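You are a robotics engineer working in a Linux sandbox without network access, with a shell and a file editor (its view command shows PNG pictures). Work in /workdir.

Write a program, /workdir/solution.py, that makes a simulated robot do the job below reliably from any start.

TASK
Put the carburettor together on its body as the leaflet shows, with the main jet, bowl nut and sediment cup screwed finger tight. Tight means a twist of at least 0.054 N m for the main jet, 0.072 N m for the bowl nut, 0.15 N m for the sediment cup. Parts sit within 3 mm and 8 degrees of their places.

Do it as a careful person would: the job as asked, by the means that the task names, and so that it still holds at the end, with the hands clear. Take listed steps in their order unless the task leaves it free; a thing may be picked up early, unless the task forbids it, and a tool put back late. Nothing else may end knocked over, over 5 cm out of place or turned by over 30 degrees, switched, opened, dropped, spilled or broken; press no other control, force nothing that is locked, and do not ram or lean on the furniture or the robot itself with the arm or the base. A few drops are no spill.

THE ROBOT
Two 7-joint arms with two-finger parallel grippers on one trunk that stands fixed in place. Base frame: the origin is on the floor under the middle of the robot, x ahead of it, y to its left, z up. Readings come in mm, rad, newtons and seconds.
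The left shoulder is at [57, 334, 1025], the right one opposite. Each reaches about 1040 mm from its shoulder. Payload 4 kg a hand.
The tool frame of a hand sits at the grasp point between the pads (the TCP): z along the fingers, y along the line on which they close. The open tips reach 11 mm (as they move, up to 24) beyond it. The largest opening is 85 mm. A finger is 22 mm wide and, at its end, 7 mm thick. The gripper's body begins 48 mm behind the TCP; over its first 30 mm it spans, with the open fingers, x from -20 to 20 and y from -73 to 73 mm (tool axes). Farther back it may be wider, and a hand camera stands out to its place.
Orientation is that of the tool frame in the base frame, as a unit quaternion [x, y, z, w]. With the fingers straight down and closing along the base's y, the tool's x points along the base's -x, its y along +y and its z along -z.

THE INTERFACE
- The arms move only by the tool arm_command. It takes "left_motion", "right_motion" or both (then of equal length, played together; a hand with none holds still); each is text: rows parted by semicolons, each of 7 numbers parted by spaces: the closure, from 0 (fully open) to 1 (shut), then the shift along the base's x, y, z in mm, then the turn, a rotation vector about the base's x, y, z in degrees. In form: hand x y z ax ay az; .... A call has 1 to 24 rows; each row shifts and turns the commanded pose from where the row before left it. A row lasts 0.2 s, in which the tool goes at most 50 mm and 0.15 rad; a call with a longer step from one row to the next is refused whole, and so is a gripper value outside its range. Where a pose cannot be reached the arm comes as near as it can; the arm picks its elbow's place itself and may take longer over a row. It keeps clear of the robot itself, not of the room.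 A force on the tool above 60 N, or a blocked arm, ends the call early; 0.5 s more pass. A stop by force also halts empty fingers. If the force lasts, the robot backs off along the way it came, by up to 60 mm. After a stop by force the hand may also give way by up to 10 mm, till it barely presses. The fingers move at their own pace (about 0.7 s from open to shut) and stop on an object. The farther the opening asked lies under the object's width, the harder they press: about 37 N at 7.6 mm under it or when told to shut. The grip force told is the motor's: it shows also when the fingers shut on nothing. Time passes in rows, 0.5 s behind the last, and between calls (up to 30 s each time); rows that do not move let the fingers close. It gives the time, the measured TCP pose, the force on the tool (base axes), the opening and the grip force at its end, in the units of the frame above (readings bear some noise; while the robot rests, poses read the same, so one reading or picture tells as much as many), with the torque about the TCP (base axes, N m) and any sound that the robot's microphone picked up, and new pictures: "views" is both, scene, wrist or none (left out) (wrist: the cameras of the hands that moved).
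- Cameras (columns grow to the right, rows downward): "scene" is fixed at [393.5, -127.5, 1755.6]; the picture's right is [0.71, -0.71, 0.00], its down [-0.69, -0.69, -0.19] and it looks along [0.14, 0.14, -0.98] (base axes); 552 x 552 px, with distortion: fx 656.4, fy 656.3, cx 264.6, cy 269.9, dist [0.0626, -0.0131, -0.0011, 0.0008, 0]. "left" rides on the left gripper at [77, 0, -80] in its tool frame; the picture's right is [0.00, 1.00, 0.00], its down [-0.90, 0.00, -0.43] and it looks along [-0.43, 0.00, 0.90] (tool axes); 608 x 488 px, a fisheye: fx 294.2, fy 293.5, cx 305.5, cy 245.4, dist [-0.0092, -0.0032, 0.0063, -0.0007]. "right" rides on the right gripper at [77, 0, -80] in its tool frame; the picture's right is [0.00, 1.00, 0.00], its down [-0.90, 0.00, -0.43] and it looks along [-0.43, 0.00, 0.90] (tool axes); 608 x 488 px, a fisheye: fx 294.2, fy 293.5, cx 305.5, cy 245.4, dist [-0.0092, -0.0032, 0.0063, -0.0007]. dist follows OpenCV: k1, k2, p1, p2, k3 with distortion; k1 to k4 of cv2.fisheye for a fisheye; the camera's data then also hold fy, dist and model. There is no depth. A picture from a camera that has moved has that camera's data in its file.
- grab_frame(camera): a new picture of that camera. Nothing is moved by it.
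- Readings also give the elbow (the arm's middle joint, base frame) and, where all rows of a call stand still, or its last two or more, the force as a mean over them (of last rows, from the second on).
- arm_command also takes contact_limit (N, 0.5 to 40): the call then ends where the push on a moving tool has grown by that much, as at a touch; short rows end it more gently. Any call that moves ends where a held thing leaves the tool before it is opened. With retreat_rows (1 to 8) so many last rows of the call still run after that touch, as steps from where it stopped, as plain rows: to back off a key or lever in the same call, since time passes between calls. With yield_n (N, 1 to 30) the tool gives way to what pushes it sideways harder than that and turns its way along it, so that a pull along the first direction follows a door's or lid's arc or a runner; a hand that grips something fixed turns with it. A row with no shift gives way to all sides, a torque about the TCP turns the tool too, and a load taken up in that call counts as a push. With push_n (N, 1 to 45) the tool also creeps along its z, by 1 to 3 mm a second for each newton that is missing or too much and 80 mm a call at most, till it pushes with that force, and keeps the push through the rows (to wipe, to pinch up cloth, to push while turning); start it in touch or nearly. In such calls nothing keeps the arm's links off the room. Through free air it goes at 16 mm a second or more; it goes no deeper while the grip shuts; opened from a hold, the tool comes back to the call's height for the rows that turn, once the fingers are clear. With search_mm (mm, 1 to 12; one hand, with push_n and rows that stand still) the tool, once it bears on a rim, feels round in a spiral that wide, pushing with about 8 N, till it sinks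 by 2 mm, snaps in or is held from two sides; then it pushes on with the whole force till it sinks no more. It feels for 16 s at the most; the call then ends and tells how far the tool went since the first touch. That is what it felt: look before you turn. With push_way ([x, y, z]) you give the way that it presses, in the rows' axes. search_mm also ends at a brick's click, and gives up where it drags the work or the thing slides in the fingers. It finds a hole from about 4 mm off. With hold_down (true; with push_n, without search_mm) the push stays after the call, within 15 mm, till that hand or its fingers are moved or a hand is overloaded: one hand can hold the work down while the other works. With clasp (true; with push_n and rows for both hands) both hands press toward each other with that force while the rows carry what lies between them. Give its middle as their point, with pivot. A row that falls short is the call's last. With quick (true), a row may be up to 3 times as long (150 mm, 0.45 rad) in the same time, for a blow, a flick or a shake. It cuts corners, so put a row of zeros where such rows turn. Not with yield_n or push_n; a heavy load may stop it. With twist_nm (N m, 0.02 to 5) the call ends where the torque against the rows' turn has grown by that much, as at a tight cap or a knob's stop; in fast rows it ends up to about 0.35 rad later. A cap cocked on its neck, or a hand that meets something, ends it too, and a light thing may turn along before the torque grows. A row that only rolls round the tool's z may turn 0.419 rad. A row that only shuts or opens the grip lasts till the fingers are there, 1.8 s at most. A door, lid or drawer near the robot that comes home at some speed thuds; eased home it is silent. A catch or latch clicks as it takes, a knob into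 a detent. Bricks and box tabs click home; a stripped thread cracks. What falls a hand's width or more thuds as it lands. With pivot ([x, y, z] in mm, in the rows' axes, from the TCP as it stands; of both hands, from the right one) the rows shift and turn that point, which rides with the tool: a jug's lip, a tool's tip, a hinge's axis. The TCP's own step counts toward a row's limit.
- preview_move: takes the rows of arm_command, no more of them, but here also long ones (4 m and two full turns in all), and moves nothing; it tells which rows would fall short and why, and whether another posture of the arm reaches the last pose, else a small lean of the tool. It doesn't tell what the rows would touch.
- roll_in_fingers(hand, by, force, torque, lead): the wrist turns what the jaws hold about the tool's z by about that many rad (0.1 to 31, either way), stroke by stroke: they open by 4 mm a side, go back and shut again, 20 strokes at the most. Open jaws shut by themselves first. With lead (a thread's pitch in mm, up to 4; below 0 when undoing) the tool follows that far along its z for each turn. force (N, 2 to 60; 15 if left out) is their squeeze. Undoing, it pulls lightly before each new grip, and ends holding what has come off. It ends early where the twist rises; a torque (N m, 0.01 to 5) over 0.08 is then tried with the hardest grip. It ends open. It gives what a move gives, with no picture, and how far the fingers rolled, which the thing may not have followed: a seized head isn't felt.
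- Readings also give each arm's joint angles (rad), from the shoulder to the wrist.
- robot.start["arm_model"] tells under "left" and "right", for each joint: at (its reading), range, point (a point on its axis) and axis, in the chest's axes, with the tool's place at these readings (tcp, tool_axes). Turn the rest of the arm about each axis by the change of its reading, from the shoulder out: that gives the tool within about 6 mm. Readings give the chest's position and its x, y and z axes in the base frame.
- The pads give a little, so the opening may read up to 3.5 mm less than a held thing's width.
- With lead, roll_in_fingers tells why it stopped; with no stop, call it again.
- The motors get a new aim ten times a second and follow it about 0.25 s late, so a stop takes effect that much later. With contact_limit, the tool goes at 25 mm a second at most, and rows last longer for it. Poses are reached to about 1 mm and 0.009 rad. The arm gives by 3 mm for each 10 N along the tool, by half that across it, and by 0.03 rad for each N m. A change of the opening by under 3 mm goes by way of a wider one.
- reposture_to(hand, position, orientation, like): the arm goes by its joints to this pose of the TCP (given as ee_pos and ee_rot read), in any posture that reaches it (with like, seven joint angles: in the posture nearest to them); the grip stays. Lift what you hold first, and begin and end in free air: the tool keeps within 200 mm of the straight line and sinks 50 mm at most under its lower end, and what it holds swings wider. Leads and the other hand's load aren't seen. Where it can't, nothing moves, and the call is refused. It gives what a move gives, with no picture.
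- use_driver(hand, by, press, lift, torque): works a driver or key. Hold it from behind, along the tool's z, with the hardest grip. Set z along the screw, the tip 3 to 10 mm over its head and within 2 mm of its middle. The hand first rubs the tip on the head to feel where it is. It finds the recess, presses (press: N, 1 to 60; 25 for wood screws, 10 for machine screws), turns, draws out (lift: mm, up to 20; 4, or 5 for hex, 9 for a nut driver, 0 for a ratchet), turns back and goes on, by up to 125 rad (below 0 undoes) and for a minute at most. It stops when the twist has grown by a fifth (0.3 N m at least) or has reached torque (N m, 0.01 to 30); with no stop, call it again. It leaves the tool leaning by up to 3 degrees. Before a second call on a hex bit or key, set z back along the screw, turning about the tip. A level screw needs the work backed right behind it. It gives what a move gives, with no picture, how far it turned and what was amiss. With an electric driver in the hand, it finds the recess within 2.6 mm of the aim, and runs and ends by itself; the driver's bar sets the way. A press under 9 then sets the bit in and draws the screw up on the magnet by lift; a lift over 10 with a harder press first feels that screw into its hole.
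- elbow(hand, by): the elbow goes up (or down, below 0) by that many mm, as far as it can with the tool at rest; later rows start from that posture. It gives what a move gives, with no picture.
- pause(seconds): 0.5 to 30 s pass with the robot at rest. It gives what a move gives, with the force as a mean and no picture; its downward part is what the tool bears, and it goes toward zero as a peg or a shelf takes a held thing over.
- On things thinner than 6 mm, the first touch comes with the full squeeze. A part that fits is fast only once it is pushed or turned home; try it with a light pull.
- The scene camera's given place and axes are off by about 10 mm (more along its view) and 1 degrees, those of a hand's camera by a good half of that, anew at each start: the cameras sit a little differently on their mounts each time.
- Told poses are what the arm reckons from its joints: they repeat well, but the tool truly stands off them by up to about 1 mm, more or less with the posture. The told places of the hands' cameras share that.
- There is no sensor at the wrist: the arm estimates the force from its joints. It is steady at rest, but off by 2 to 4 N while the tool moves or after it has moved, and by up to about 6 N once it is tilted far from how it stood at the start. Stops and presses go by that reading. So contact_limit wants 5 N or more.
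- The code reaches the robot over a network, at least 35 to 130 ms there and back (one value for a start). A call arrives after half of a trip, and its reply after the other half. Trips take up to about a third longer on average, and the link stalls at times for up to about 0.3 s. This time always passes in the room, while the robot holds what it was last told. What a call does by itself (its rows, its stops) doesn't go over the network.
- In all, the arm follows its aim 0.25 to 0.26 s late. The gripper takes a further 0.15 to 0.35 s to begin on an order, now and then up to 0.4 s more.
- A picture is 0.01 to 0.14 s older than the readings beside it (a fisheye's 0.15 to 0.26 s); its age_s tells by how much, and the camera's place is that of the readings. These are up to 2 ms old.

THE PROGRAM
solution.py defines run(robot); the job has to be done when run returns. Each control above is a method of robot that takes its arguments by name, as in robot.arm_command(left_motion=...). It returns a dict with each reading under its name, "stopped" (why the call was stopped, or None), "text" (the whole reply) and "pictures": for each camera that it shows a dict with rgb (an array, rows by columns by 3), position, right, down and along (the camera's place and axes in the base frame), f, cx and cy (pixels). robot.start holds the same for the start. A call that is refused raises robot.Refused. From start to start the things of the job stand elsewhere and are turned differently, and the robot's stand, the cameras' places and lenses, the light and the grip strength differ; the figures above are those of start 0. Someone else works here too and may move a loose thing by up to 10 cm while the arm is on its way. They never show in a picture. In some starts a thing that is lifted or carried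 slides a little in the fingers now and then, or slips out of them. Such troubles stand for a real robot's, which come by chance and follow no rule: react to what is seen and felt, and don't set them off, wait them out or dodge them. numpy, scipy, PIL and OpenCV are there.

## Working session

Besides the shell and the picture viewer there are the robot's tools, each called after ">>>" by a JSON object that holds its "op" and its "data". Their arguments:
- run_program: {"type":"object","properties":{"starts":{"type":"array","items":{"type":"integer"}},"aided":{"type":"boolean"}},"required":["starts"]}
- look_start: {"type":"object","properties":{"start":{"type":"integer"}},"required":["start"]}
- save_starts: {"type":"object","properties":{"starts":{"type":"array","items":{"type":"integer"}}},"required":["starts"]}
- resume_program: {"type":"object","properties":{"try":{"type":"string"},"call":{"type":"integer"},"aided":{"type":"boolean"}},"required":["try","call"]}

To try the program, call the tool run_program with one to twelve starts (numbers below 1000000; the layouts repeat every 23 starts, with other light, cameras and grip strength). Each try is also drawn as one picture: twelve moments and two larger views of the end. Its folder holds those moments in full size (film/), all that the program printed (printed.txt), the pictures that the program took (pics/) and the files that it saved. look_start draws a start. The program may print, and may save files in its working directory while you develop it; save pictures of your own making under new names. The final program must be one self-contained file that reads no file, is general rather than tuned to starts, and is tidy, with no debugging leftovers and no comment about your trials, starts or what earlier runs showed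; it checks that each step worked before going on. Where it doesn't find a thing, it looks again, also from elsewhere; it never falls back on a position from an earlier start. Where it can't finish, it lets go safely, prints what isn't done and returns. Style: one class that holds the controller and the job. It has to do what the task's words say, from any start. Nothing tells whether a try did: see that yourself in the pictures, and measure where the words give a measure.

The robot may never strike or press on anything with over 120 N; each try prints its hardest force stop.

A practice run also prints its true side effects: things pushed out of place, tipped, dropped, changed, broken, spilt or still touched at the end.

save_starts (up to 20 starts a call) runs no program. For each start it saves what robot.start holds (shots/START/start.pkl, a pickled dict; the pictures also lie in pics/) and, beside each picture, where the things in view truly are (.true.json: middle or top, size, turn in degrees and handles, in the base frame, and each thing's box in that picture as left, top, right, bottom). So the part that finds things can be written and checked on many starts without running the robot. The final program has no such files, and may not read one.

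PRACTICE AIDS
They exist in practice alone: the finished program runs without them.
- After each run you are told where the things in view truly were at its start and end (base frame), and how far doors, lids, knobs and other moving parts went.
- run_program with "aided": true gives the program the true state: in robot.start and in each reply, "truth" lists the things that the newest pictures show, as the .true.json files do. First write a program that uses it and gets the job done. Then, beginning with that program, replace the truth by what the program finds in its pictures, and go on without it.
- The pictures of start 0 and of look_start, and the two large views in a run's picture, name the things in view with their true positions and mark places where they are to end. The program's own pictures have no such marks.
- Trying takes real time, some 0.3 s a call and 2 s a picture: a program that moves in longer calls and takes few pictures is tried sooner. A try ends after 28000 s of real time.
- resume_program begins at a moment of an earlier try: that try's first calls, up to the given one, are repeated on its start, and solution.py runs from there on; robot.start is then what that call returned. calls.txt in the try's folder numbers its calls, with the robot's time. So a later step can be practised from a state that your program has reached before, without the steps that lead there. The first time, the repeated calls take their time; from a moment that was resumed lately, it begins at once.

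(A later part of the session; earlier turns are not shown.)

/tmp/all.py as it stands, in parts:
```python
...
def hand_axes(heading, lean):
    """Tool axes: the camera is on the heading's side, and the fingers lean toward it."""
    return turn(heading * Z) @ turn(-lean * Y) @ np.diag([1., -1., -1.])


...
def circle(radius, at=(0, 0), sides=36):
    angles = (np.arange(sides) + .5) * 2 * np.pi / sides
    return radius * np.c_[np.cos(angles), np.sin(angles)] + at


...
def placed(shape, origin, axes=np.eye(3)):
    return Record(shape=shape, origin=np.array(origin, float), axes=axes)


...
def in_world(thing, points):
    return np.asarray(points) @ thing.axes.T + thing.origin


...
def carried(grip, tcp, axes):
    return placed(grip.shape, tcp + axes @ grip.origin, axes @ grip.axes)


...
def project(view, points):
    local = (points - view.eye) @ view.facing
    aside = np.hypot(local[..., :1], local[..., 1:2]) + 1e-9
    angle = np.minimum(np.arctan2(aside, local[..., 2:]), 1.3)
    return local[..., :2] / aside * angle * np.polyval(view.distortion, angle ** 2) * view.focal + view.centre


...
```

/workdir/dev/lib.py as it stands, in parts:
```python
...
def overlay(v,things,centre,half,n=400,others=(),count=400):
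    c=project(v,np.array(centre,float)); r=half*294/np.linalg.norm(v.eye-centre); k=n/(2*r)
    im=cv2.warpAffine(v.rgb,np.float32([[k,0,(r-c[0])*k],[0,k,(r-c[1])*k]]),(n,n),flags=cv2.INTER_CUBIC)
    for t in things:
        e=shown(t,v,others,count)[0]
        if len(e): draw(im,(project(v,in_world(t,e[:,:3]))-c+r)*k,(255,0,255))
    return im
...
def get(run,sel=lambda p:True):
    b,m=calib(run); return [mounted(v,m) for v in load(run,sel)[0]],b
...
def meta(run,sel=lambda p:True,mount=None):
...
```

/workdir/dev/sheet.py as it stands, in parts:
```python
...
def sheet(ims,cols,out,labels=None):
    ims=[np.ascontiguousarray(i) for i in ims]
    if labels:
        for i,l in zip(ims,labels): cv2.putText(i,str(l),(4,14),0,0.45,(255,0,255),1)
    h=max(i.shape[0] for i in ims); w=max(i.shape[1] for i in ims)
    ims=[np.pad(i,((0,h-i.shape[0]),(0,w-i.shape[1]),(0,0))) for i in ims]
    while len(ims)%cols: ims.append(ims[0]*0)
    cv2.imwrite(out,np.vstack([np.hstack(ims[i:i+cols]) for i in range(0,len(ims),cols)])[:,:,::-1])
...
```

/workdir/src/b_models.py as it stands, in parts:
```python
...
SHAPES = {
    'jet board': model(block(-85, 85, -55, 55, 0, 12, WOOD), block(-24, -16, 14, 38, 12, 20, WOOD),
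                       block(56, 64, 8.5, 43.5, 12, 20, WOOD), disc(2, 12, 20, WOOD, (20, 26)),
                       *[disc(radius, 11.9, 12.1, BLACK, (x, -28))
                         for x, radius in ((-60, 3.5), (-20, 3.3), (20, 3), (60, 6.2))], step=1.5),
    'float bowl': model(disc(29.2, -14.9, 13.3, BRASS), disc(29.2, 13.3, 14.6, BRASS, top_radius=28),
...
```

```bash
cd /workdir; sed -n 95,151p src/b_models.py; sed -n 1,25p src/c_vision.py; cat src/d_head.py; cat dev/lib.py; cat dev/t1.py
```

```text
    'bowl seal': part((0, 0, 61), .33, .44, 4.5, tips=-3.2, entry=86, floor=83, squeeze=3, play=4, aside=26.95, leeway=20, sag=3),
    'float bowl': part((0, 0, 77), .24, .32, 58.5, tips=-5, entry=98, rest=77, squeeze=50, leeway=10),
    'fibre washer': part((0, 0, 93), .3, .38, 16, tips=-2.5, entry=104, rest=95.5, give=5.5, squeeze=10, leeway=60, sag=1.5,
                         turns=(0, 45, -45, 90, -90), reversible=True),
    'bowl nut': part((0, 0, 100), .23, None, 14, tips=-3, entry=108.5, rest=104.5, give=2, ways=FLATS, reversible=True,
                     pitch=.8, twist=.072),
    'fuel strainer': part((*BOSS, 71), .22, .26, 12, tips=2, entry=79, rest=71, leeway=8, reversible=True),
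    'cup seal': part((*BOSS, 61), .35, .35, 27, tips=-3, entry=69, floor=60.7, squeeze=23, play=4, leeway=20, sag=1.5,
                     reversible=True),
    'sediment cup': part((*BOSS, 78.8), .2, None, 25.8, tips=-6.5, entry=98.5, rest=82.5, give=1.3, pitch=1.25, twist=.15)}


def fingertip(gap):
    """How far the fingertips reach beyond the TCP at this opening."""
    return np.sqrt(57.15 ** 2 - (gap / 2 - 5.4) ** 2) - 32.95


def hand_boxes(gap):
    """The low and high corners of boxes that enclose the +y half of the hand, in tool axes."""
    inner, tip = gap / 2, fingertip(gap)
    boxes = np.array([[-11, inner, tip - 38, 11, inner + 7.5, tip],
                      [-9, inner, tip - 45, 9, inner + 14, tip - 9],
                      [-15, inner, -60, 15, inner + 33, tip - 41],
                      [-20, 0, -80, 20, 73, -42],
                      [-42, 0, -140, 42, 50, -78],
                      [0, 0, -125, 105, 30, -65],
                      [-50, 0, -360, 50, 50, -140]])
    return boxes[:, :3], boxes[:, 3:]


# How much more room each of these boxes is given than the fingers' ends.
MARGINS = np.array([0, 0, 2, 4, 4, 4, 4])


def reach_of_hand(way, gap):
    """How far the hand reaches beyond the TCP in a direction, given in tool axes."""
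    low, high = hand_boxes(gap)
    low[:, 1] = -high[:, 1]
    return (np.maximum(low * way, high * way).sum(1) + MARGINS).max()


# For each material: log(red / green), log(blue / green) and log(green), then the spread of each.
COLOURS = np.array([[.15, -.55, -.2, .09, .2, .6],
                    [.02, -.03, -.1, .06, .08, .8],
                    [.01, -.03, -.1, .03, .04, .6],
                    [.02, -.12, .5, .04, .06, .35],
                    [.0, -.03, -1.1, .13, .18, .4],
                    [.62, -.2, -.35, .2, .13, .4],
                    [-.35, -.38, -.1, .18, .12, .4],
                    [-.27, .38, -.35, .15, .16, .65],
                    [-.1, .14, -.05, .13, .17, .55],
                    [-.21, .21, -.35, .07, .06, .45],
                    [.17, -.31, .25, .045, .07, .4],
                    [.01, -.03, .55, .05, .06, .25]], np.float32)
TABLE_COLOUR = np.array([0, 0, -.22, .04, .05, .17], np.float32)
FAINT, COLOUR_WEIGHT, DOUBT = .025, .2, .02
MIDDLE = np.array([304, 244])


def new_view(picture, tcp, axes, gap):
    """A hand picture with its edge and colour maps, both relative to the table's grey."""
    rgb = cv2.GaussianBlur(picture['rgb'].astype(np.float32), (0, 0), .7) + 4
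    pixels = rgb[20:330:4, 90:520:4].reshape(-1, 3)
    pixels = pixels[(pixels[:, 1] > 50) & (pixels[:, 1] < 210)]
    tints = np.log(pixels[:, [0, 2]] / pixels[:, 1:2])
    tint = np.zeros(2)
    for spread in .25, .15, .1, .06:
        distance = np.linalg.norm(tints - tint, axis=1)
        plain = distance <= max(spread, np.percentile(distance, 5))
        tint = np.median(tints[plain], axis=0)
    rgb /= np.median(pixels[plain], axis=0)
    across, down = (cv2.Sobel(rgb, -1, *order) / 8 for order in ((1, 0), (0, 1)))
    red, green, blue = np.log(rgb).transpose(2, 0, 1)
    low, high = hand_boxes(gap)
    boxes = [np.r_[side * np.eye(3), -side * np.eye(3)] for side in (np.ones(3), np.array([1, -1, 1]))]
    hand = Record(hulls=[(planes, np.r_[b, -a] + .6) for planes in boxes for a, b in zip(low[:4], high[:4])],
                  radius=110)
    return Record(
        slopes=np.dstack([(a * b).mean(2) for a, b in ((across, across), (across, down), (down, down))]),
        colours=np.dstack([red - green, blue - green, green]),
        told=Rotation.from_matrix(np.transpose([picture[k] for k in ('right', 'down', 'along')])).as_matrix(),
        focal=np.array([picture['f'], picture['fy']]), centre=np.array([picture['cx'], picture['cy']]),


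LEAST_RADIUS, MOST_AZIMUTH, EASY_ROLL, MOST_ROLL = 262, 75, 160, 173
CAMERA = np.array([77, 0, -80])
PARKED = np.array([200, 70, 175])
# Ways from pose to pose: so far drawn in, so far raised, and whether the hand is set upright.
DETOURS = [(inward, upward, upright) for inward, upward in (
    (0, 0), (0, 40), (0, 80), (70, 40), (70, 100), (140, 100), (70, 200), (140, 300)) for upright in (0, 1)]
# Where a part may lie, on the body and on the table it is screwed to: the height, the sides in the
# body's axes, and how many spots are tried there. Then places from which to look the table over.
TABLE = -471, 506, -199, 282
SEARCH_LEVELS = (95, (-35, 35, -35, 35), 1), (65, (-35, 85, -35, 35), 2), (10, np.add(TABLE, [-10, 10, -20, 0]), 8)
STATIONS = [(330, 110), (337, -60), (207, -60), (17, -100), (-173, -60), (-303, -60), (-300, 110)]
MORE_STATIONS = [(-420, 20), (450, 20), (-110, -150), (140, -150), (-200, 200), (230, 200)]
# Merits from which a fit is worth a closer look, is believed, and is beyond doubt.
POSSIBLE, LIKELY, SURE = .12, .2, .36
PLAY, HOVER, TRIES, QUARTER_COST = 11, 22, 5, 70
# Where, in the body's axes, a part is tried if it does not go in at once.
FEELS = np.array([[0, 0, 0], [0, -.6, 0], [0, .6, 0], [0, 0, 0], [.6, 0, 0], [-.6, 0, 0], [0, -1.2, 0], [0, 1.2, 0]])
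LEANS = *range(-35, -10, 5), *range(-10, 11, 2), *range(15, 66, 5)


class Mishap(Exception):
    """Something went wrong that another try may mend."""


class Lost(Exception):
    """A part is nowhere to be seen."""


class Assembly:
    """The robot's controller and the job."""

    def __init__(self, robot):
        self.robot = robot
        self.state = {}
        self.note(robot.start)
        arm = robot.start['arm_model']['right']
        joints = np.array(arm['point'])
        self.shoulder = np.r_[joints[0, :2], joints[1, 2]] + robot.start['chest position']
        self.links = np.linalg.norm(joints[[3, 5]] - joints[[1, 3]], axis=1)
        self.hand_length = np.linalg.norm(arm['tcp'] - joints[5])
        self.closure = 0.
        self.table = 740.
        self.mount = None
        self.things = {}
        self.failures = []
        self.handled = set()
        self.held = self.grip = self.first_grip = None
        self.glimpses = []
import pickle,json,sys,time,glob,os
from sheet import sheet,draw
import base
exec(compile(''.join(open(f).read() for f in sorted(glob.glob('/workdir/src/[a-g]_*.py'))),'/tmp/all.py','exec'))
open('/tmp/all.py','w').write(''.join(open(f).read() for f in sorted(glob.glob('/workdir/src/[a-g]_*.py'))))
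np.set_printoptions(precision=2,suppress=True,linewidth=170)
YAW45=(0,1,2,3,5,10,12,13,14,17,22)
def rough(k):
    B=json.load(open('/workdir/dev/bodies.json')); B['0']=[692,26]; B['8']=[406,-571]; B['19']=[505.5,-172.2]
    Rb=turn((-45 if k in YAW45 else -90)*Z); return placed(BODY,np.r_[B[str(k)][:2],740]-Rb@[17.5,1.3,0],Rb)
def load(run,sel=lambda p:True):
    S=[p for p in pickle.load(open(f'/workdir/runs/{run}/shots.pkl','rb')) if sel(p)]; V=[]
    for p in S:
        v=new_view(p,p['P'],p['R'],p['gap']); v.rgb=p['rgb']; v.tag=p['tag']; v.truth=p.get('truth'); V.append(v)
    return V,np.r_[(S[0]['position']-S[0]['P'])@V[0].told,0,0,0]
def overlay(v,things,centre,half,n=400,others=(),count=400):
    c=project(v,np.array(centre,float)); r=half*294/np.linalg.norm(v.eye-centre); k=n/(2*r)
    im=cv2.warpAffine(v.rgb,np.float32([[k,0,(r-c[0])*k],[0,k,(r-c[1])*k]]),(n,n),flags=cv2.INTER_CUBIC)
    for t in things:
        e=shown(t,v,others,count)[0]
        if len(e): draw(im,(project(v,in_world(t,e[:,:3]))-c+r)*k,(255,0,255))
    return im
def calib(run):
    f=f'/workdir/runs/{run}/cal.pkl'; k=int(run.split('start')[1])%23
    if not os.path.exists(f):
        V,m=load(run,lambda p:p['tag'] in('body','survey')); b,m=calibrate(rough(k),V[:6],m); b,m=calibrate(b,V,m)
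        pickle.dump((b.origin,b.axes,m),open(f,'wb'))
    o,a,m=pickle.load(open(f,'rb')); return placed(BODY,o,a),m
def get(run,sel=lambda p:True):
    b,m=calib(run); return [mounted(v,m) for v in load(run,sel)[0]],b
def tru(v,name=None):
    for t in v.truth or []:
        if t['name']==(name or v.tag): return t
RUNS=[os.path.basename(r) for r in sorted(glob.glob('/workdir/runs/02[789]_*'))]
def truthing(t):
    n=t['name']; c=np.array(t['centre'],float); R=turn(t['yaw']*Z)
    if n=='float': R=turn((t['yaw']-90)*Z)
    if n=='hinge pin': R=R@turn(90*Z)
    if n=='carburettor leaflet': return placed(LEAFLET,np.r_[c[:2],740]-R@[0,96,0],R)
    if 'board' in n or 'rest' in n: c[2]=740
    return placed(SHAPES[n],c,R)
def alltruth(V):
    T={}
    for v in V:
        for t in v.truth or []: T.setdefault(t['name'],t)
    return T
def starttruth(k):
    T={}
    for c in ['scene','left','right']:
        for t in json.load(open(f'/workdir/shots/{k%23}/pics/000_{c}.true.json'))['things']: T[t['name']]=t
    return T
RUNS=[r for r in RUNS if r<'029']
SH={**SHAPES,'body':BODY,'leaflet':LEAFLET}
def meta(run,sel=lambda p:True,mount=None):
    M=pickle.load(open(f'/workdir/runs/{run}/meta.pkl','rb')); V=[]
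    F=sorted(glob.glob(f'/workdir/runs/{run}/pics/*_right.png'),key=lambda f:int(os.path.basename(f).split('_')[0]))[-len(M):]
    for p,f in zip(M,F):
        if not sel(p): continue
        p['rgb']=cv2.imread(f)[:,:,::-1].copy()
        v=mounted(new_view(p,p['P'],p['R'],p['gap']),M[-1]['mount'] if mount is None else mount); v.rgb=p['rgb']; v.p=p; v.n=p['n']
        v.things={k:placed(SH[k],*t) for k,t in p.get('things',{}).items()}; V.append(v)
    return V
def whole(v,things,count=600):
    im=v.rgb.copy()
    for t in things:
        e=shown(t,v,things,count)[0]
        for u in project(v,in_world(t,e[:,:3])).round().astype(int): im[u[1],u[0]]=(255,0,255)
    return im
from lib import *
import plan
V=meta('046_start71'); v=V[-1]
s=Assembly(plan.Fake(2)); s.things=v.things; s.table=s.things['body'].origin[2]
t=s.things['float']; c,g,d=s.choose_grasp('float',t); print(c,d,heading_and_lean(g.axes.T),g.origin)
for r in glob.glob('/workdir/runs/046_*'):
    o=[]
    for v in meta(os.path.basename(r),lambda p:p['stack'].endswith('fetch') and p.get('held') is None):
        n=v.p['part']
        if n in v.things:
            h=hidden(v.eye,in_world(v.things[n],v.things[n].shape.points),[x for k,x in v.things.items() if k!=n]).mean()
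            if h>.05: o.append('%s %.2f'%(n,h))
    print(r[-7:],o)
V=meta('046_start78',lambda p:p['part']=='hinge pin' and 'insert' in p['stack'])
ims=[]
for v in V[:3]+V[-2:]:
    b=v.things['body']; n=carried(placed(SHAPES['hinge pin'],*v.p['grip']),v.p['P'],v.p['R'])
    print(v.n,v.p['grip'][0],in_thing(b,n.origin),in_thing(b,refine(b,[v],[n]+[x for k,x in v.things.items() if k!='body'],[1,1,0,0,0,0],count=900).origin))
    ims.append(overlay(v,[n],n.origin,25,310,count=60))
V=meta('046_start78',lambda p:p['part'] in('float','hinge pin') and 'seated' in p['stack'])
for v in V[:4]: ims.append(overlay(v,[],in_world(b,[0,-15,78]),25,310))
sheet(ims,5,'/workdir/v/a.png',list(range(len(ims))))
```

```bash
cd /workdir; cat src/e_motion.py src/f_finding.py
```

```text
    # ---- the arm ----

    def note(self, reply):
        self.state.update(reply)
        self.tcp = np.array(self.state['right_ee_pos'])
        self.axes = Rotation.from_quat(self.state['right_ee_rot']).as_matrix()
        self.gap = self.state['right_finger_gap']
        return self.state['stopped']

    def send(self, steps, **options):
        """Plays rows of shifts and turns; returns why they were stopped, or None."""
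        rows = [' '.join(f'{value:.4f}' for value in (self.closure, *step)) for step in steps]
        for first in range(0, len(rows), 24):
            motion = ';'.join(rows[first:first + 24])
            if self.note(self.robot.arm_command(right_motion=motion, **options)) or 'out of reach' in self.state['text']:
                break
        if self.held and (self.gap < PARTS[self.held].slipped or 'left the tool' in (self.state['stopped'] or '')):
            name = self.held
            self.let_go()
            self.things[name].origin[2] = self.table + 10
            raise Mishap('it slipped out of the fingers')
        return self.state['stopped']

    def let_go(self):
        """Notes the held part as loose, where it is now."""
        self.things[self.held] = carried(self.grip, self.tcp, self.axes)
        self.held = self.grip = None

    def open_to(self, gap):
        self.closure = float(np.clip(1 - gap / 85, 0, 1))
        self.send([np.zeros(6)])

    def move(self, tcp, axes=None, pace=20, **options):
        """A straight move, at most pace mm a row."""
        step = np.r_[tcp - self.tcp, np.zeros(3) if axes is None else turn_between(self.axes, axes)]
        count = int(max(np.linalg.norm(step[:3]) / pace, np.linalg.norm(step[3:]) / 8)) + 1
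        return self.send([step / count] * count, **options)

    def spin(self, degrees, pace=3, **options):
        """Turns the hand about its fingers' axis, at most pace degrees a row."""
        count = int(abs(degrees) / pace) + 1
        return self.send([np.r_[0, 0, 0, degrees / count * self.axes[:, 2]]] * count, **options)

    def feel_to(self, tcp, axes=None):
        """A slow move that ends at a touch; returns how far short it ended."""
        self.move(tcp, axes, pace=2, contact_limit=6)
        return np.linalg.norm(tcp - self.tcp)

    def steer(self, tcp, axes, point, within):
        """Takes a pose so that this point in the tool's axes is within so many mm, closer than shifts alone can."""
        for _ in range(45):
            lever = self.axes @ point
            shift = tcp - self.tcp
            miss = (shift + axes @ point - lever) * [1, 1, 0]
            if np.linalg.norm(miss) < within and abs(shift[2]) < .7:
                return
            if np.linalg.norm(shift[:2]) > .8 or abs(shift[2]) > .7:
                step = np.r_[.7 * shift, 0, 0, 0]
            elif np.linalg.norm(turn_between(self.axes, axes)[:2]) > 1.5:
                step = np.r_[miss, turn_between(self.axes, axes) / 2]
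            else:
                step = np.r_[0, 0, 0, np.degrees(.8 * np.cross(lever, miss)[:2] / (lever @ lever)), 0]
            self.send([step])
        raise Mishap('the arm does not come to the spot')

    def polar(self, tcp, axes):
        """A pose as the wrist's radius and azimuth about the shoulder, height, roll and lean."""
        heading, lean = heading_and_lean(axes)
        wrist = tcp - self.hand_length * hand_axes(heading, lean)[:, 2] - self.shoulder
        return np.array([np.hypot(*wrist[:2]), bearing(wrist), tcp[2], wrap(heading - bearing(wrist)), lean])

    def cartesian(self, radius, azimuth, height, roll, lean):
        """The inverse of polar, with the radius kept to what the arm can do."""
        axes = hand_axes(azimuth + roll, lean)
        rise = height - self.hand_length * axes[2, 2] - self.shoulder[2]
        radius = np.clip(radius, LEAST_RADIUS, np.sqrt((self.links.sum() - 4) ** 2 - rise ** 2))
        wrist = self.shoulder + turn(azimuth * Z) @ [radius, 0, rise]
        return wrist + self.hand_length * axes[:, 2], axes

    def posture(self, tcp, axes):
        """The joint angles for a pose, with the elbow at its highest."""
        wrist = tcp - self.hand_length * axes[:, 2] - self.shoulder
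        upper, fore, span = *self.links, np.linalg.norm(wrist)
        bend = np.arccos(np.clip((span ** 2 - upper ** 2 - fore ** 2) / (2 * upper * fore), -1, 1))
        pitch = np.arccos(wrist[2] / span) - np.arctan2(fore * np.sin(bend), upper + fore * np.cos(bend))
        azimuth = np.arctan2(wrist[1], wrist[0])
        forearm = Rotation.from_euler('ZY', [azimuth, pitch + bend]).as_matrix()
        swing, flex, roll = Rotation.from_matrix(forearm.T @ axes * [-1, -1, 1]).as_euler('ZYZ')
        return np.array([azimuth, pitch, 0, bend, -swing, flex, -roll])

    def reachable(self, tcp, axes, most_roll=EASY_ROLL):
        """Whether the arm can take the pose with its wrist neither straight nor at a stop."""
        place = self.polar(tcp, axes)
        span = np.linalg.norm(tcp - self.hand_length * axes[:, 2] - self.shoulder)
        swing, flex, roll = np.degrees(self.posture(tcp, axes)[4:])
        return (place[0] > LEAST_RADIUS - .1 and place[1] < MOST_AZIMUTH and span < self.links.sum() - 3.9
                and 11 < flex < 113 and abs(swing) < 110 and max(abs(roll), abs(place[3])) <= most_roll)

    def least_lean(self, point):
        """The least lean with which the fingertips reach a point in the body's axes."""
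        body = self.things['body']
        attitudes = [hand_axes(bearing(body.axes[:, 1]), lean) for lean in range(15)]
        return np.argmax([self.reachable(in_world(body, point) - fingertip(0) * axes[:, 2], axes) for axes in attitudes])

    def others(self, name=None):
        return [thing for key, thing in self.things.items() if key not in (name, self.held)]

    def obstacles(self, name=None):
        """Points on the surfaces of all known things but this one and the held one."""
        return np.vstack([np.zeros((1, 3))] + [in_world(thing, thing.shape.points) for thing in self.others(name)])

    def room(self, tcp, axes, gap, points, grip=None):
        """The least distance from the hand, and a thing in its grip, to the points and to the wall behind the table."""
        local = (points - tcp) @ axes
        low, high = hand_boxes(gap)
        mirrored = np.c_[local[:, 0], abs(local[:, 1]), local[:, 2]]
        boxes = [(mirrored, *box) for box in zip(low, high, MARGINS)]
        if grip is not None:
            load = in_world(grip, grip.shape.points)
            boxes.append((local, load.min(0), load.max(0), 0))
        squares = [(np.maximum(np.maximum(low - cloud, cloud - high), 0) ** 2).sum(1) for cloud, low, high, _ in boxes]
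        distances = [np.sqrt(square.min()) - box[3] for square, box in zip(squares, boxes)]
        if 'body' in self.things:
            body = self.things['body']
            distances.append(TABLE[3] - in_thing(body, tcp)[1] - reach_of_hand(body.axes[:, 1] @ axes, gap))
        return min(distances)

    def over_table(self, tcp, axes, gap):
        """The least height of the hand over the table."""
        return tcp[2] - self.table - reach_of_hand(-axes[2], gap)

    def travel(self, tcp, axes):
        """Goes to a pose in free air, round or over whatever is in the way; returns whether it got there."""
        start, end = self.polar(self.tcp, self.axes), self.polar(tcp, axes)
        wrist = np.degrees(self.state['right_joint angles'][6])
        start[3] = wrist + wrap(start[3] - wrist)
        points = self.obstacles()[::5]
        span = np.linalg.norm(tcp - self.tcp) / 20 + abs(end - start)[3:].max() / 8
        routes = []
        for inward, upward, upright in DETOURS:
            shares = np.linspace(0, 1, int(span + (inward + upward) / 10) + 4)
            bulge = np.minimum(1, 5 * np.minimum(shares, 1 - shares))
            ahead = np.clip(1.2 * shares - .1, 0, 1) if upward else shares
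            places = start + np.outer(ahead, end - start) + np.outer(bulge, [-inward, 0, upward, 0, 0])
            places[:, 4] -= upright * bulge * places[:, 4].clip(0)
            route = [self.cartesian(*place) for place in places]
            rooms = np.array([self.room(*pose, self.gap, points, self.grip) for pose in route])
            wanted = np.minimum(22, np.minimum(rooms[0] + 100 * shares, rooms[-1] + 100 * (1 - shares)))
            awkward = sum(not self.reachable(*pose, 180) for pose in route[1:-1])
            routes.append(((rooms - wanted).min() - 2 * min(awkward, 5), route))
            if routes[-1][0] > -2:
                break
        ease, route = best_of(routes)
        if ease < -40:
            return False
        poses = [(self.tcp, self.axes)] + route[1:]
        steps = np.array([np.r_[b[0] - a[0], turn_between(a[1], b[1])] for a, b in zip(poses, poses[1:])])
        if self.send(paced(steps, 45 if self.held is None else 30)):
            raise Mishap('the hand was stopped on its way')
        self.raise_elbow()
        return np.linalg.norm(poses[-1][0] - self.tcp) < 8 and np.linalg.norm(turn_between(self.axes, poses[-1][1])) < 5

    def reach(self, tcp, axes):
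        if not self.travel(tcp, axes):
            raise Mishap('the arm did not get there')

    def raise_elbow(self):
        highest = self.shoulder[2] + self.links[0] * np.cos(self.posture(self.tcp, self.axes)[1])
        droop = highest - self.state['right_elbow'][2]
        if droop > 30:
            self.note(self.robot.elbow(hand='right', by=droop - 5))

    def viewpoint(self, target, roll=0, lean=-10, back=75, aside=0, name=None):
        """The free pose nearest to the wished one whose fingers point at the target, with nothing between."""
        options = []
        for extra in 0, 25, 50, 100, 200:
            for turned in range(-150, 151, 15):
                for leaned in range(-30, 61, 10):
                    axes = hand_axes(bearing(target - self.shoulder) + turned, leaned)
                    wished = target - axes @ [0, aside, back + extra]
                    cost = abs(turned - roll) / 3 + abs(leaned - lean) + extra
                    options.append((cost, wished, axes))
        points, others = self.obstacles()[::5], self.others(name)
        best = np.inf, None
        for cost, wished, axes in sorted(options, key=lambda option: option[0]):
            if cost >= best[0]:
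                break
            pose = self.cartesian(*self.polar(wished, axes))
            cost += 1.5 * np.linalg.norm(pose[0] - wished)
            if cost < best[0] and self.over_table(*pose, self.gap) > 25 and self.reachable(*pose):
                if name is not None:
                    cost += 60 * hidden(pose[0] + pose[1] @ CAMERA, target + grid(3, 3, 3, step=3), others).mean()
                if cost < best[0] and self.room(*pose, self.gap, points) > 12:
                    best = cost, pose
        if best[1] is None:
            raise Mishap('the hand cannot look there')
        return best[1]

    def park_left_hand(self):
        start = np.array(self.state['left_ee_pos'])
        shoulder = self.shoulder * [1, -1, 1]
        swing = wrap(bearing(PARKED) - bearing(start - shoulder))
        step = np.r_[shoulder + PARKED - start, 0, 0, swing] / 20
        row = ' '.join(f'{value:.3f}' for value in (0, *step))
        self.note(self.robot.arm_command(left_motion=';'.join([row] * 20)))

    # ---- finding things ----

    def picture(self):
        self.note(self.robot.pause(seconds=.5))
        picture = self.robot.grab_frame(camera='right')['pictures']['right']
        view = new_view(picture, self.tcp, self.axes, self.gap)
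        if self.mount is None:
            self.mount = np.r_[(picture['position'] - self.tcp) @ view.told, 0, 0, 0]
        return mounted(view, self.mount)

    def look(self, target, *wish, **options):
        self.travel(*self.viewpoint(target, *wish, **options))
        return self.picture()

    def look_over(self, station, roll=0):
        return self.look(in_world(self.things['body'], [*station, 0]), roll, 10, 150)

    def spot_body(self, views):
        """The merit of the body's best fit to the views, and that fit."""
        attitudes = [turn(way * Z) for way in range(0, 360, 15)]
        return best_of([(0, None)] + [
            search([placed(BODY, point - axes @ [17, 0, 6], axes) for axes in attitudes], views, [], 50, 5)
            for point in spots(PLATE, views, self.table + 6, [], 4)])

    def fit_leaflet(self, starts, views, span, ways=(-4, -2, 0, 2, 4)):
        starts = [resting(LEAFLET, start.origin, self.table, turn(way * Z) @ start.axes)
                  for start in starts for way in ways]
        self.things['leaflet'] = search(starts, views, [self.things['body']], span, 4)[1]

    def find_body(self):
        """Finds the body and the leaflet behind it from high above; returns the views that show them."""
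        height = self.table + 320
        self.move(np.r_[self.tcp[:2], max(self.tcp[2], height)])
        for azimuth, lean in (5, 20), (-35, 20), (45, 20), (20, 35), (-20, 35), (0, 0):
            self.travel(*self.cartesian(330, azimuth, height, 0, lean))
            worth, body = self.spot_body([self.picture()])
            if worth > LIKELY:
                away = (body.origin - self.shoulder)[:2]
                self.travel(*self.cartesian(np.linalg.norm(away) - 250, bearing(away), height, 0, 25))
                views = [self.picture()]
                worth, body = self.spot_body(views)
            if worth > LIKELY:
                self.things = {'body': body}
                starts = [shifted(body, np.r_[x, 95, 0, 0, 0, 0], body.axes) for x in range(-180, 181, 60)]
                self.fit_leaflet(starts, views, 60, [0])
                self.fit_leaflet([self.things['leaflet']], views, 15)
                return views
        raise Mishap('the body is not to be seen')

    def survey(self):
        """Learns where the camera sits on the hand, how high the body stands and where all things are."""
        overview = self.find_body()
        middle = in_world(self.things['body'], [17, 0, 55])
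        views = [self.look(middle, roll, lean, 85, aside) for roll, lean, aside in (
            (0, 10, 0), (-75, 30, 45), (-150, -10, -20), (0, -20, -55), (75, 30, -45), (150, -10, 20))]
        body, mount = self.things['body'], self.mount
        for _ in range(3):
            body, mount = calibrate(body, views, mount)
        if merit(body, [mounted(view, mount) for view in views])[0] < LIKELY:
            raise Mishap('the body does not look as it should')
        self.things['body'], self.mount = body, mount
        for _ in range(TRIES):
            rise = self.touch([0, -5, 80])
            body.origin[2] += rise
            if abs(rise) < 2.5:
                break
        else:
            raise Mishap('the top of the post is not to be felt')
        self.table = body.origin[2]
        self.fit_leaflet([self.things['leaflet']], [mounted(view, mount) for view in overview + views], 20)
        self.open_to(85)
        views += [self.look_over(station) for station in STATIONS]
        self.things['body'], self.mount = calibrate(body, views, mount, rise=0)
        views = [mounted(view, self.mount) for view in views]
        self.fit_leaflet([self.things['leaflet']], views, 10)
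        for bar in LIKELY, POSSIBLE:
            for name in SHAPES:
                if name not in self.things:
                    self.guess(name, views, bar)

    def touch(self, point):
        """Feels with the shut fingers how far a surface is over a point in the body's axes."""
        body = self.things['body']
        axes = hand_axes(bearing(body.axes[:, 1]), self.least_lean(np.add(point, [0, 9, 20])))
        tcp = in_world(body, point) - axes @ [-9, 0, fingertip(0)]
        self.open_to(0)
        self.reach(tcp + 20 * Z, axes)
        self.move(tcp + 8 * Z, axes)
        self.feel_to(tcp - 5 * Z, axes)
        self.note(self.robot.pause(seconds=.5))
        rise = self.tcp[2] - tcp[2]
        self.move(tcp + 25 * Z)
        return rise

    def levels(self, name, point, reach):
        """The heights of the table and of what else could bear a part near the point."""
        heights = [self.table]
        for other in self.others(name) if name in PARTS else ():
            faces = other.shape.faces
            faces = faces[(faces[:, 3:6] @ other.axes[2] > .95) & (faces[:, 6] != ANY)]
            tops = in_world(other, faces[:, :3])
            near = np.linalg.norm(tops[:, :2] - point[:2], axis=1) < reach
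            for height in np.unique(tops[near, 2].round(1)):
                if faces[near & (abs(tops[:, 2] - height) < .5), 7].sum() > 50:
                    heights.append(height)
        return heights

    def fit(self, name, point, views, span):
        """The merit of the best fit of a thing near the point, in any way it can rest, and that fit."""
        shape, others = SHAPES[name], self.others(name)
        views = sorted(views, key=lambda view: np.linalg.norm(view.eye - point)
                       + 500 * (not in_sight(view, point[None] + 10 * Z, others)[0]))[:3]
        fits = []
        holder = self.things.get(HOLDERS[name][0]) if name in HOLDERS else None
        if holder is not None and np.linalg.norm(in_thing(holder, point) - HOLDERS[name][1]) < span:
            home = in_world(holder, HOLDERS[name][1])
            fits.append(search([placed(shape, home, holder.axes @ turn(way * Z)) for way in (0, 90)], views, others, 4))
            if fits[0][0] > max(LIKELY, PARTS[name].sign):
                return fits[0]
        views = [cleared(view, others) for view in views]
        levels = self.levels(name, point, min(shape.radius, 20) + span / 2)
        spacing = 10 if np.linalg.norm(views[0].eye - point) < 200 else 20
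        props = self.obstacles(name)
        props = props[np.linalg.norm(props - point, axis=1) < shape.radius + span]
        for fall in 0, *FALLS.get(name, ()):
            leaning = 0 < fall < 60
            if fall % 180 and (best_of(fits)[0] > SURE or leaning and not len(props)):
                continue
            starts = [resting(shape, point, level, turn(way * Z) @ turn(fall * Y)) for level in levels
                      for way in range(0, 360 if fall % 180 else PERIODS.get(name, 1), spacing)]
            worth, thing = search(starts, views, others, span, 5)
            afloat = leaning and KDTree(props).query(in_world(thing, shape.points))[0].min() > 2.5
            unlikely = fall == 180 and name not in self.handled
            beyond = not between(TABLE, in_thing(self.things['body'], thing.origin))
            fits.append((worth - afloat - beyond - 2 * sunk(thing, others) - 4 * DOUBT * unlikely, thing))
        if name not in PARTS:
            starts = [shifted(fits[0][1], np.r_[0, 0, 0, (half + way) * Z]) for half in (0, 180) for way in range(-12, 13, 4)]
            worth, thing = search(starts, views, others, 15, 5)
            fits.append((worth - 2 * sunk(thing, others), thing))
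        return best_of(fits)

    def guesses(self, name, views, wrong=(), on_body=False):
        """Merits and fits of where the views may show a thing, the likeliest first, but for wrong places."""
        shape, others = SHAPES[name], self.others(name)
        plain = [cleared(view, others) for view in views]
        points = []
        if name in HOLDERS and HOLDERS[name][0] in self.things:
            home = in_world(self.things[HOLDERS[name][0]], HOLDERS[name][1])
            worth, thing = self.fit(name, home, views, 12)
            if worth > POSSIBLE and all(np.linalg.norm(thing.origin - other) > 6 for other in wrong):
                return [(worth, thing)]
        for height, sides, count in SEARCH_LEVELS[0 if on_body else -1:]:
            points += [point for point in spots(shape, plain, self.table + height, others, 20)
                       if between(sides, in_thing(self.things['body'], point))
                       and all(np.linalg.norm(point - other) > 12 for other in wrong)][:count]
        fits = []
        for point in points:
            fits.append(self.fit(name, point, views, max(12, .4 * shape.radius)))
            if fits[-1][0] > SURE + .2 * (name not in PARTS):
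                return fits[-1:]
        return [(worth, thing) for worth, thing in sorted(fits, key=lambda fit: -fit[0])
                if worth > POSSIBLE and all(np.linalg.norm(thing.origin - other) > 6 for other in wrong)]

    def guess(self, name, views, bar=LIKELY):
        """Notes a thing at the likeliest place that the views show, if its merit there is over the bar."""
        for worth, thing in self.guesses(name, views)[:1]:
            if worth > bar:
                self.things[name] = thing

    def look_closely(self, name, guess):
        """Looks at a guess from two sides; returns the merit of the part's best fit there, that fit and the views."""
        roll = self.polar(self.tcp, self.axes)[3]
        views = [self.look(guess.origin, side * np.copysign(40, roll), -5, 70, name=name) for side in (1, -1)]
        if name in HOLDERS:
            self.refit(HOLDERS[name][0], views)
        fits, others = [self.fit(name, guess.origin, views, 10)], self.others(name)
        for start in guess, fits[0][1]:
            askew = refine(start, views, others, [2, 2, 2, 6, 6, 6])
            askew.origin[2] = max(askew.origin[2], resting(askew.shape, askew.origin, self.table, askew.axes).origin[2])
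            fits.append((merit(askew, views, others)[0] - 4 * DOUBT - 2 * sunk(askew, others), askew))
        worth, thing = best_of(fits)
        if name == 'float needle' and tilt(thing) > 15:
            # Only the colour of its tip tells its ends apart.
            twin = search([end_over_end(thing)], views, others, 5)[1]
            thing = max(thing, twin, key=lambda fit: scores(fit, views, others)[1, 0])
        return worth, thing, views

    def refit(self, name, views):
        """Brings a holder up to date, or looks for it anew if the views do not show it where it was."""
        worth, thing = search([self.things[name]], views, self.others(name), 4) if name in self.things else (0, None)
        if worth > SURE:
            self.things[name] = thing
        else:
            self.guess(name, views)

    def sightings(self, name, last):
        """Searches for a part, from where it was last seen outward; yields what each close look shows.

        It yields None once it has looked at the whole table, and then looks at it from the side.
        """
        stations, views, wrong = MORE_STATIONS + STATIONS, [], []
        if last:
            near = in_thing(self.things['body'], last.origin)[:2]
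            stations = [near] + sorted(stations, key=lambda station: np.linalg.norm(station - near))
            *sighting, views = self.look_closely(name, last)
            wrong.append(last.origin)
            yield sighting
        for roll in 0, 120:
            for station in stations:
                views = views[-2:] + [self.look_over(station, roll)]
                if name in HOLDERS and HOLDERS[name][0] not in self.things:
                    self.guess(HOLDERS[name][0], views)
                for _, guess in self.guesses(name, views, wrong, on_body=True)[:2]:
                    *sighting, close = self.look_closely(name, guess)
                    views += close
                    wrong.append(guess.origin)
                    yield sighting
            yield None

    def locate(self, name):
        """Finds a part. A faint likeness far off, or where two picks have failed, counts only if nothing is better."""
        self.open_to(max(self.gap, 60))
        last, sign, likenesses = self.things.pop(name, None), PARTS[name].sign, []
        for sighting in self.sightings(name, last):
            if sighting and sighting[0] > sign:
                worth, thing = sighting
                far = last is not None and np.linalg.norm((thing.origin - last.origin)[:2]) > 120
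                failed = sum(np.linalg.norm(thing.origin - place) < 8 for place, _ in self.failures)
                likenesses.append((worth - .1 * far - .1 * (failed == 2), thing))
            if likenesses and (sighting is None or best_of(likenesses)[0] > sign):
                self.things[name] = best_of(likenesses)[1]
                return
        raise Lost('it is not to be found')
```

```bash
cd /workdir/dev; cat > t2.py <<'E'
from lib import *
for r in sorted(glob.glob('/workdir/runs/046_*')):
    r=os.path.basename(r)
    V=meta(r,lambda p:p['part']=='hinge pin' and 'see_grip' in p['stack'] or p['part']=='hinge pin' and p.get('held')=='hinge pin')
    if not V: continue
    print(r,len(V))
    for v in V:
        if v.p.get('grip') is None: continue
        o,a=v.p['grip']
        y=a[:,1]
        print('  ',v.n,v.p['stack'][-30:],o,'axis',np.degrees(np.arcsin(y[[0,2]]*np.sign(y[1]))),'gap %.1f'%v.p['gap'])
E
python3 t2.py
```

```text
046_start72 9
   237 persist/assemble/fetch [ 5.53  0.   19.36] axis [-4.6 -0. ] gap 26.0
   240 assemble/insert [ 5.86  0.   19.37] axis [-6.58 -0.  ] gap 26.0
   243 assemble/insert [ 5.91  0.   19.37] axis [-6.82 -0.  ] gap 26.0
   255 assemble/insert [ 5.89  0.   19.37] axis [-6.74 -0.  ] gap 26.0
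   260 assemble/insert [ 5.88  0.   19.37] axis [-6.59 -0.  ] gap 26.0
   265 assemble/insert [ 5.89  0.   19.37] axis [-6.6 -0. ] gap 26.0
   271 assemble/insert [ 5.9   0.   19.37] axis [-6.65 -0.  ] gap 26.0
   276 assemble/insert [ 5.87  0.   19.37] axis [-6.52 -0.  ] gap 26.0
   282 assemble/insert [ 5.86  0.   19.37] axis [-6.49  0.  ] gap 26.0
046_start73 3
   265 persist/assemble/fetch [ 4.98 -0.   19.64] axis [0.01 0.  ] gap 26.0
   268 assemble/insert [ 4.89 -0.   19.64] axis [-0.63 -0.  ] gap 26.0
   271 assemble/insert [ 4.85 -0.   19.64] axis [-0.15 -0.  ] gap 26.0
046_start75 3
   374 persist/assemble/fetch [ 4.72 -0.   19.31] axis [-4.4 -0. ] gap 26.1
   377 assemble/insert [ 4.69 -0.   19.31] axis [-4.2 -0. ] gap 26.1
   380 assemble/insert [ 4.54 -0.   19.31] axis [-1.91 -0.  ] gap 26.1
046_start78 13
   283 persist/assemble/fetch [ 3.97  0.   19.94] axis [3.46 0.  ] gap 26.0
   286 assemble/insert [ 5.96  0.   19.95] axis [-5.04 -0.  ] gap 26.0
   289 assemble/insert [ 5.06 -0.   19.95] axis [ 1.09 -0.  ] gap 26.0
   298 assemble/insert [ 4.48 -0.   19.95] axis [6.17 0.  ] gap 26.0
   305 assemble/insert [ 4.71 -0.   19.95] axis [6.08 0.  ] gap 26.0
   310 assemble/insert [ 4.55 -0.   19.95] axis [6.93 0.  ] gap 26.0
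   316 assemble/insert [ 4.7  -0.   19.95] axis [6.87 0.  ] gap 26.0
   322 assemble/insert [ 5.14 -0.   19.95] axis [ 3.34 -0.  ] gap 26.0
   332 assemble/insert [ 4.69 -0.   19.95] axis [7.13 0.  ] gap 26.0
   338 assemble/insert [ 4.79 -0.   19.95] axis [ 6.84 -0.  ] gap 26.0
   367 persist/assemble/fetch [ 4.21  0.   23.46] axis [3.55 0.  ] gap 26.0
   370 assemble/insert [ 3.61  0.   23.46] axis [0.63 0.  ] gap 26.0
   373 assemble/insert [ 4.45 -0.   23.46] axis [-2.16 -0.  ] gap 26.0
046_start80 3
   311 persist/assemble/fetch [ 4.68  0.   19.84] axis [6.33 0.  ] gap 26.0
   315 assemble/insert [ 5.    0.   19.84] axis [4.31 0.  ] gap 26.0
   318 assemble/insert [ 5.19 -0.   19.84] axis [2.55 0.  ] gap 26.0
046_start82 3
   252 persist/assemble/fetch [ 5.8  -0.   19.44] axis [1.26 0.  ] gap 26.0
   255 assemble/insert [ 5.83 -0.   19.44] axis [1.47 0.  ] gap 26.0
   258 assemble/insert [ 5.81 -0.   19.43] axis [1.65 0.  ] gap 26.0
046_start84 3
   360 persist/assemble/fetch [ 4.86  0.   19.16] axis [2.01 0.  ] gap 26.0
   363 assemble/insert [ 4.67  0.   19.16] axis [2.01 0.  ] gap 26.0
   366 assemble/insert [ 4.6   0.   19.16] axis [1.54 0.  ] gap 26.0
046_start85 3
   231 persist/assemble/fetch [ 4.27 -0.   18.95] axis [-3.9 -0. ] gap 26.0
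   234 assemble/insert [ 4.35 -0.   18.95] axis [-2.78  0.  ] gap 26.0
   237 assemble/insert [ 4.39  0.   18.95] axis [-3.49  0.  ] gap 26.0
046_start89 3
   285 persist/assemble/fetch [ 5.18 -0.   20.21] axis [-3.24 -0.  ] gap 25.9
   288 assemble/insert [ 5.34 -0.   20.21] axis [-4.6 -0. ] gap 25.9
   291 assemble/insert [ 5.39 -0.   20.21] axis [-4.89 -0.  ] gap 25.9
```

```bash
cd /workdir/dev; cat > t2.py <<'E'
from lib import *
ims=[];lab=[]
for r in ['046_start72','046_start75','046_start78','046_start80','046_start89']:
    V=meta(r,lambda p:p['part']=='hinge pin' and p.get('held')=='hinge pin')
    for v in V[:3]:
        n=carried(placed(SHAPES['hinge pin'],[5,0,v.p['grip'][0][2]],hand_axes(180,0).T),v.p['P'],v.p['R'])
        im=overlay(v,[],n.origin,18,500)[130:370]
        c=project(v,n.origin); rr=18*294/np.linalg.norm(v.eye-n.origin); k=500/(2*rr)
        for x in (-1.4,1.4):
            for y in (-12,0,12):
                u=(project(v,in_world(n,[x,y,0]))-c+rr)*k-[0,130]
                cv2.circle(im,tuple(u.round().astype(int)),2,(255,0,255),-1)
        ims.append(im); lab.append(f'{r[-2:]} {v.n}')
sheet(ims,3,'/workdir/v/a.png',lab)
E
python3 t2.py
```

```text
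(no output)
```

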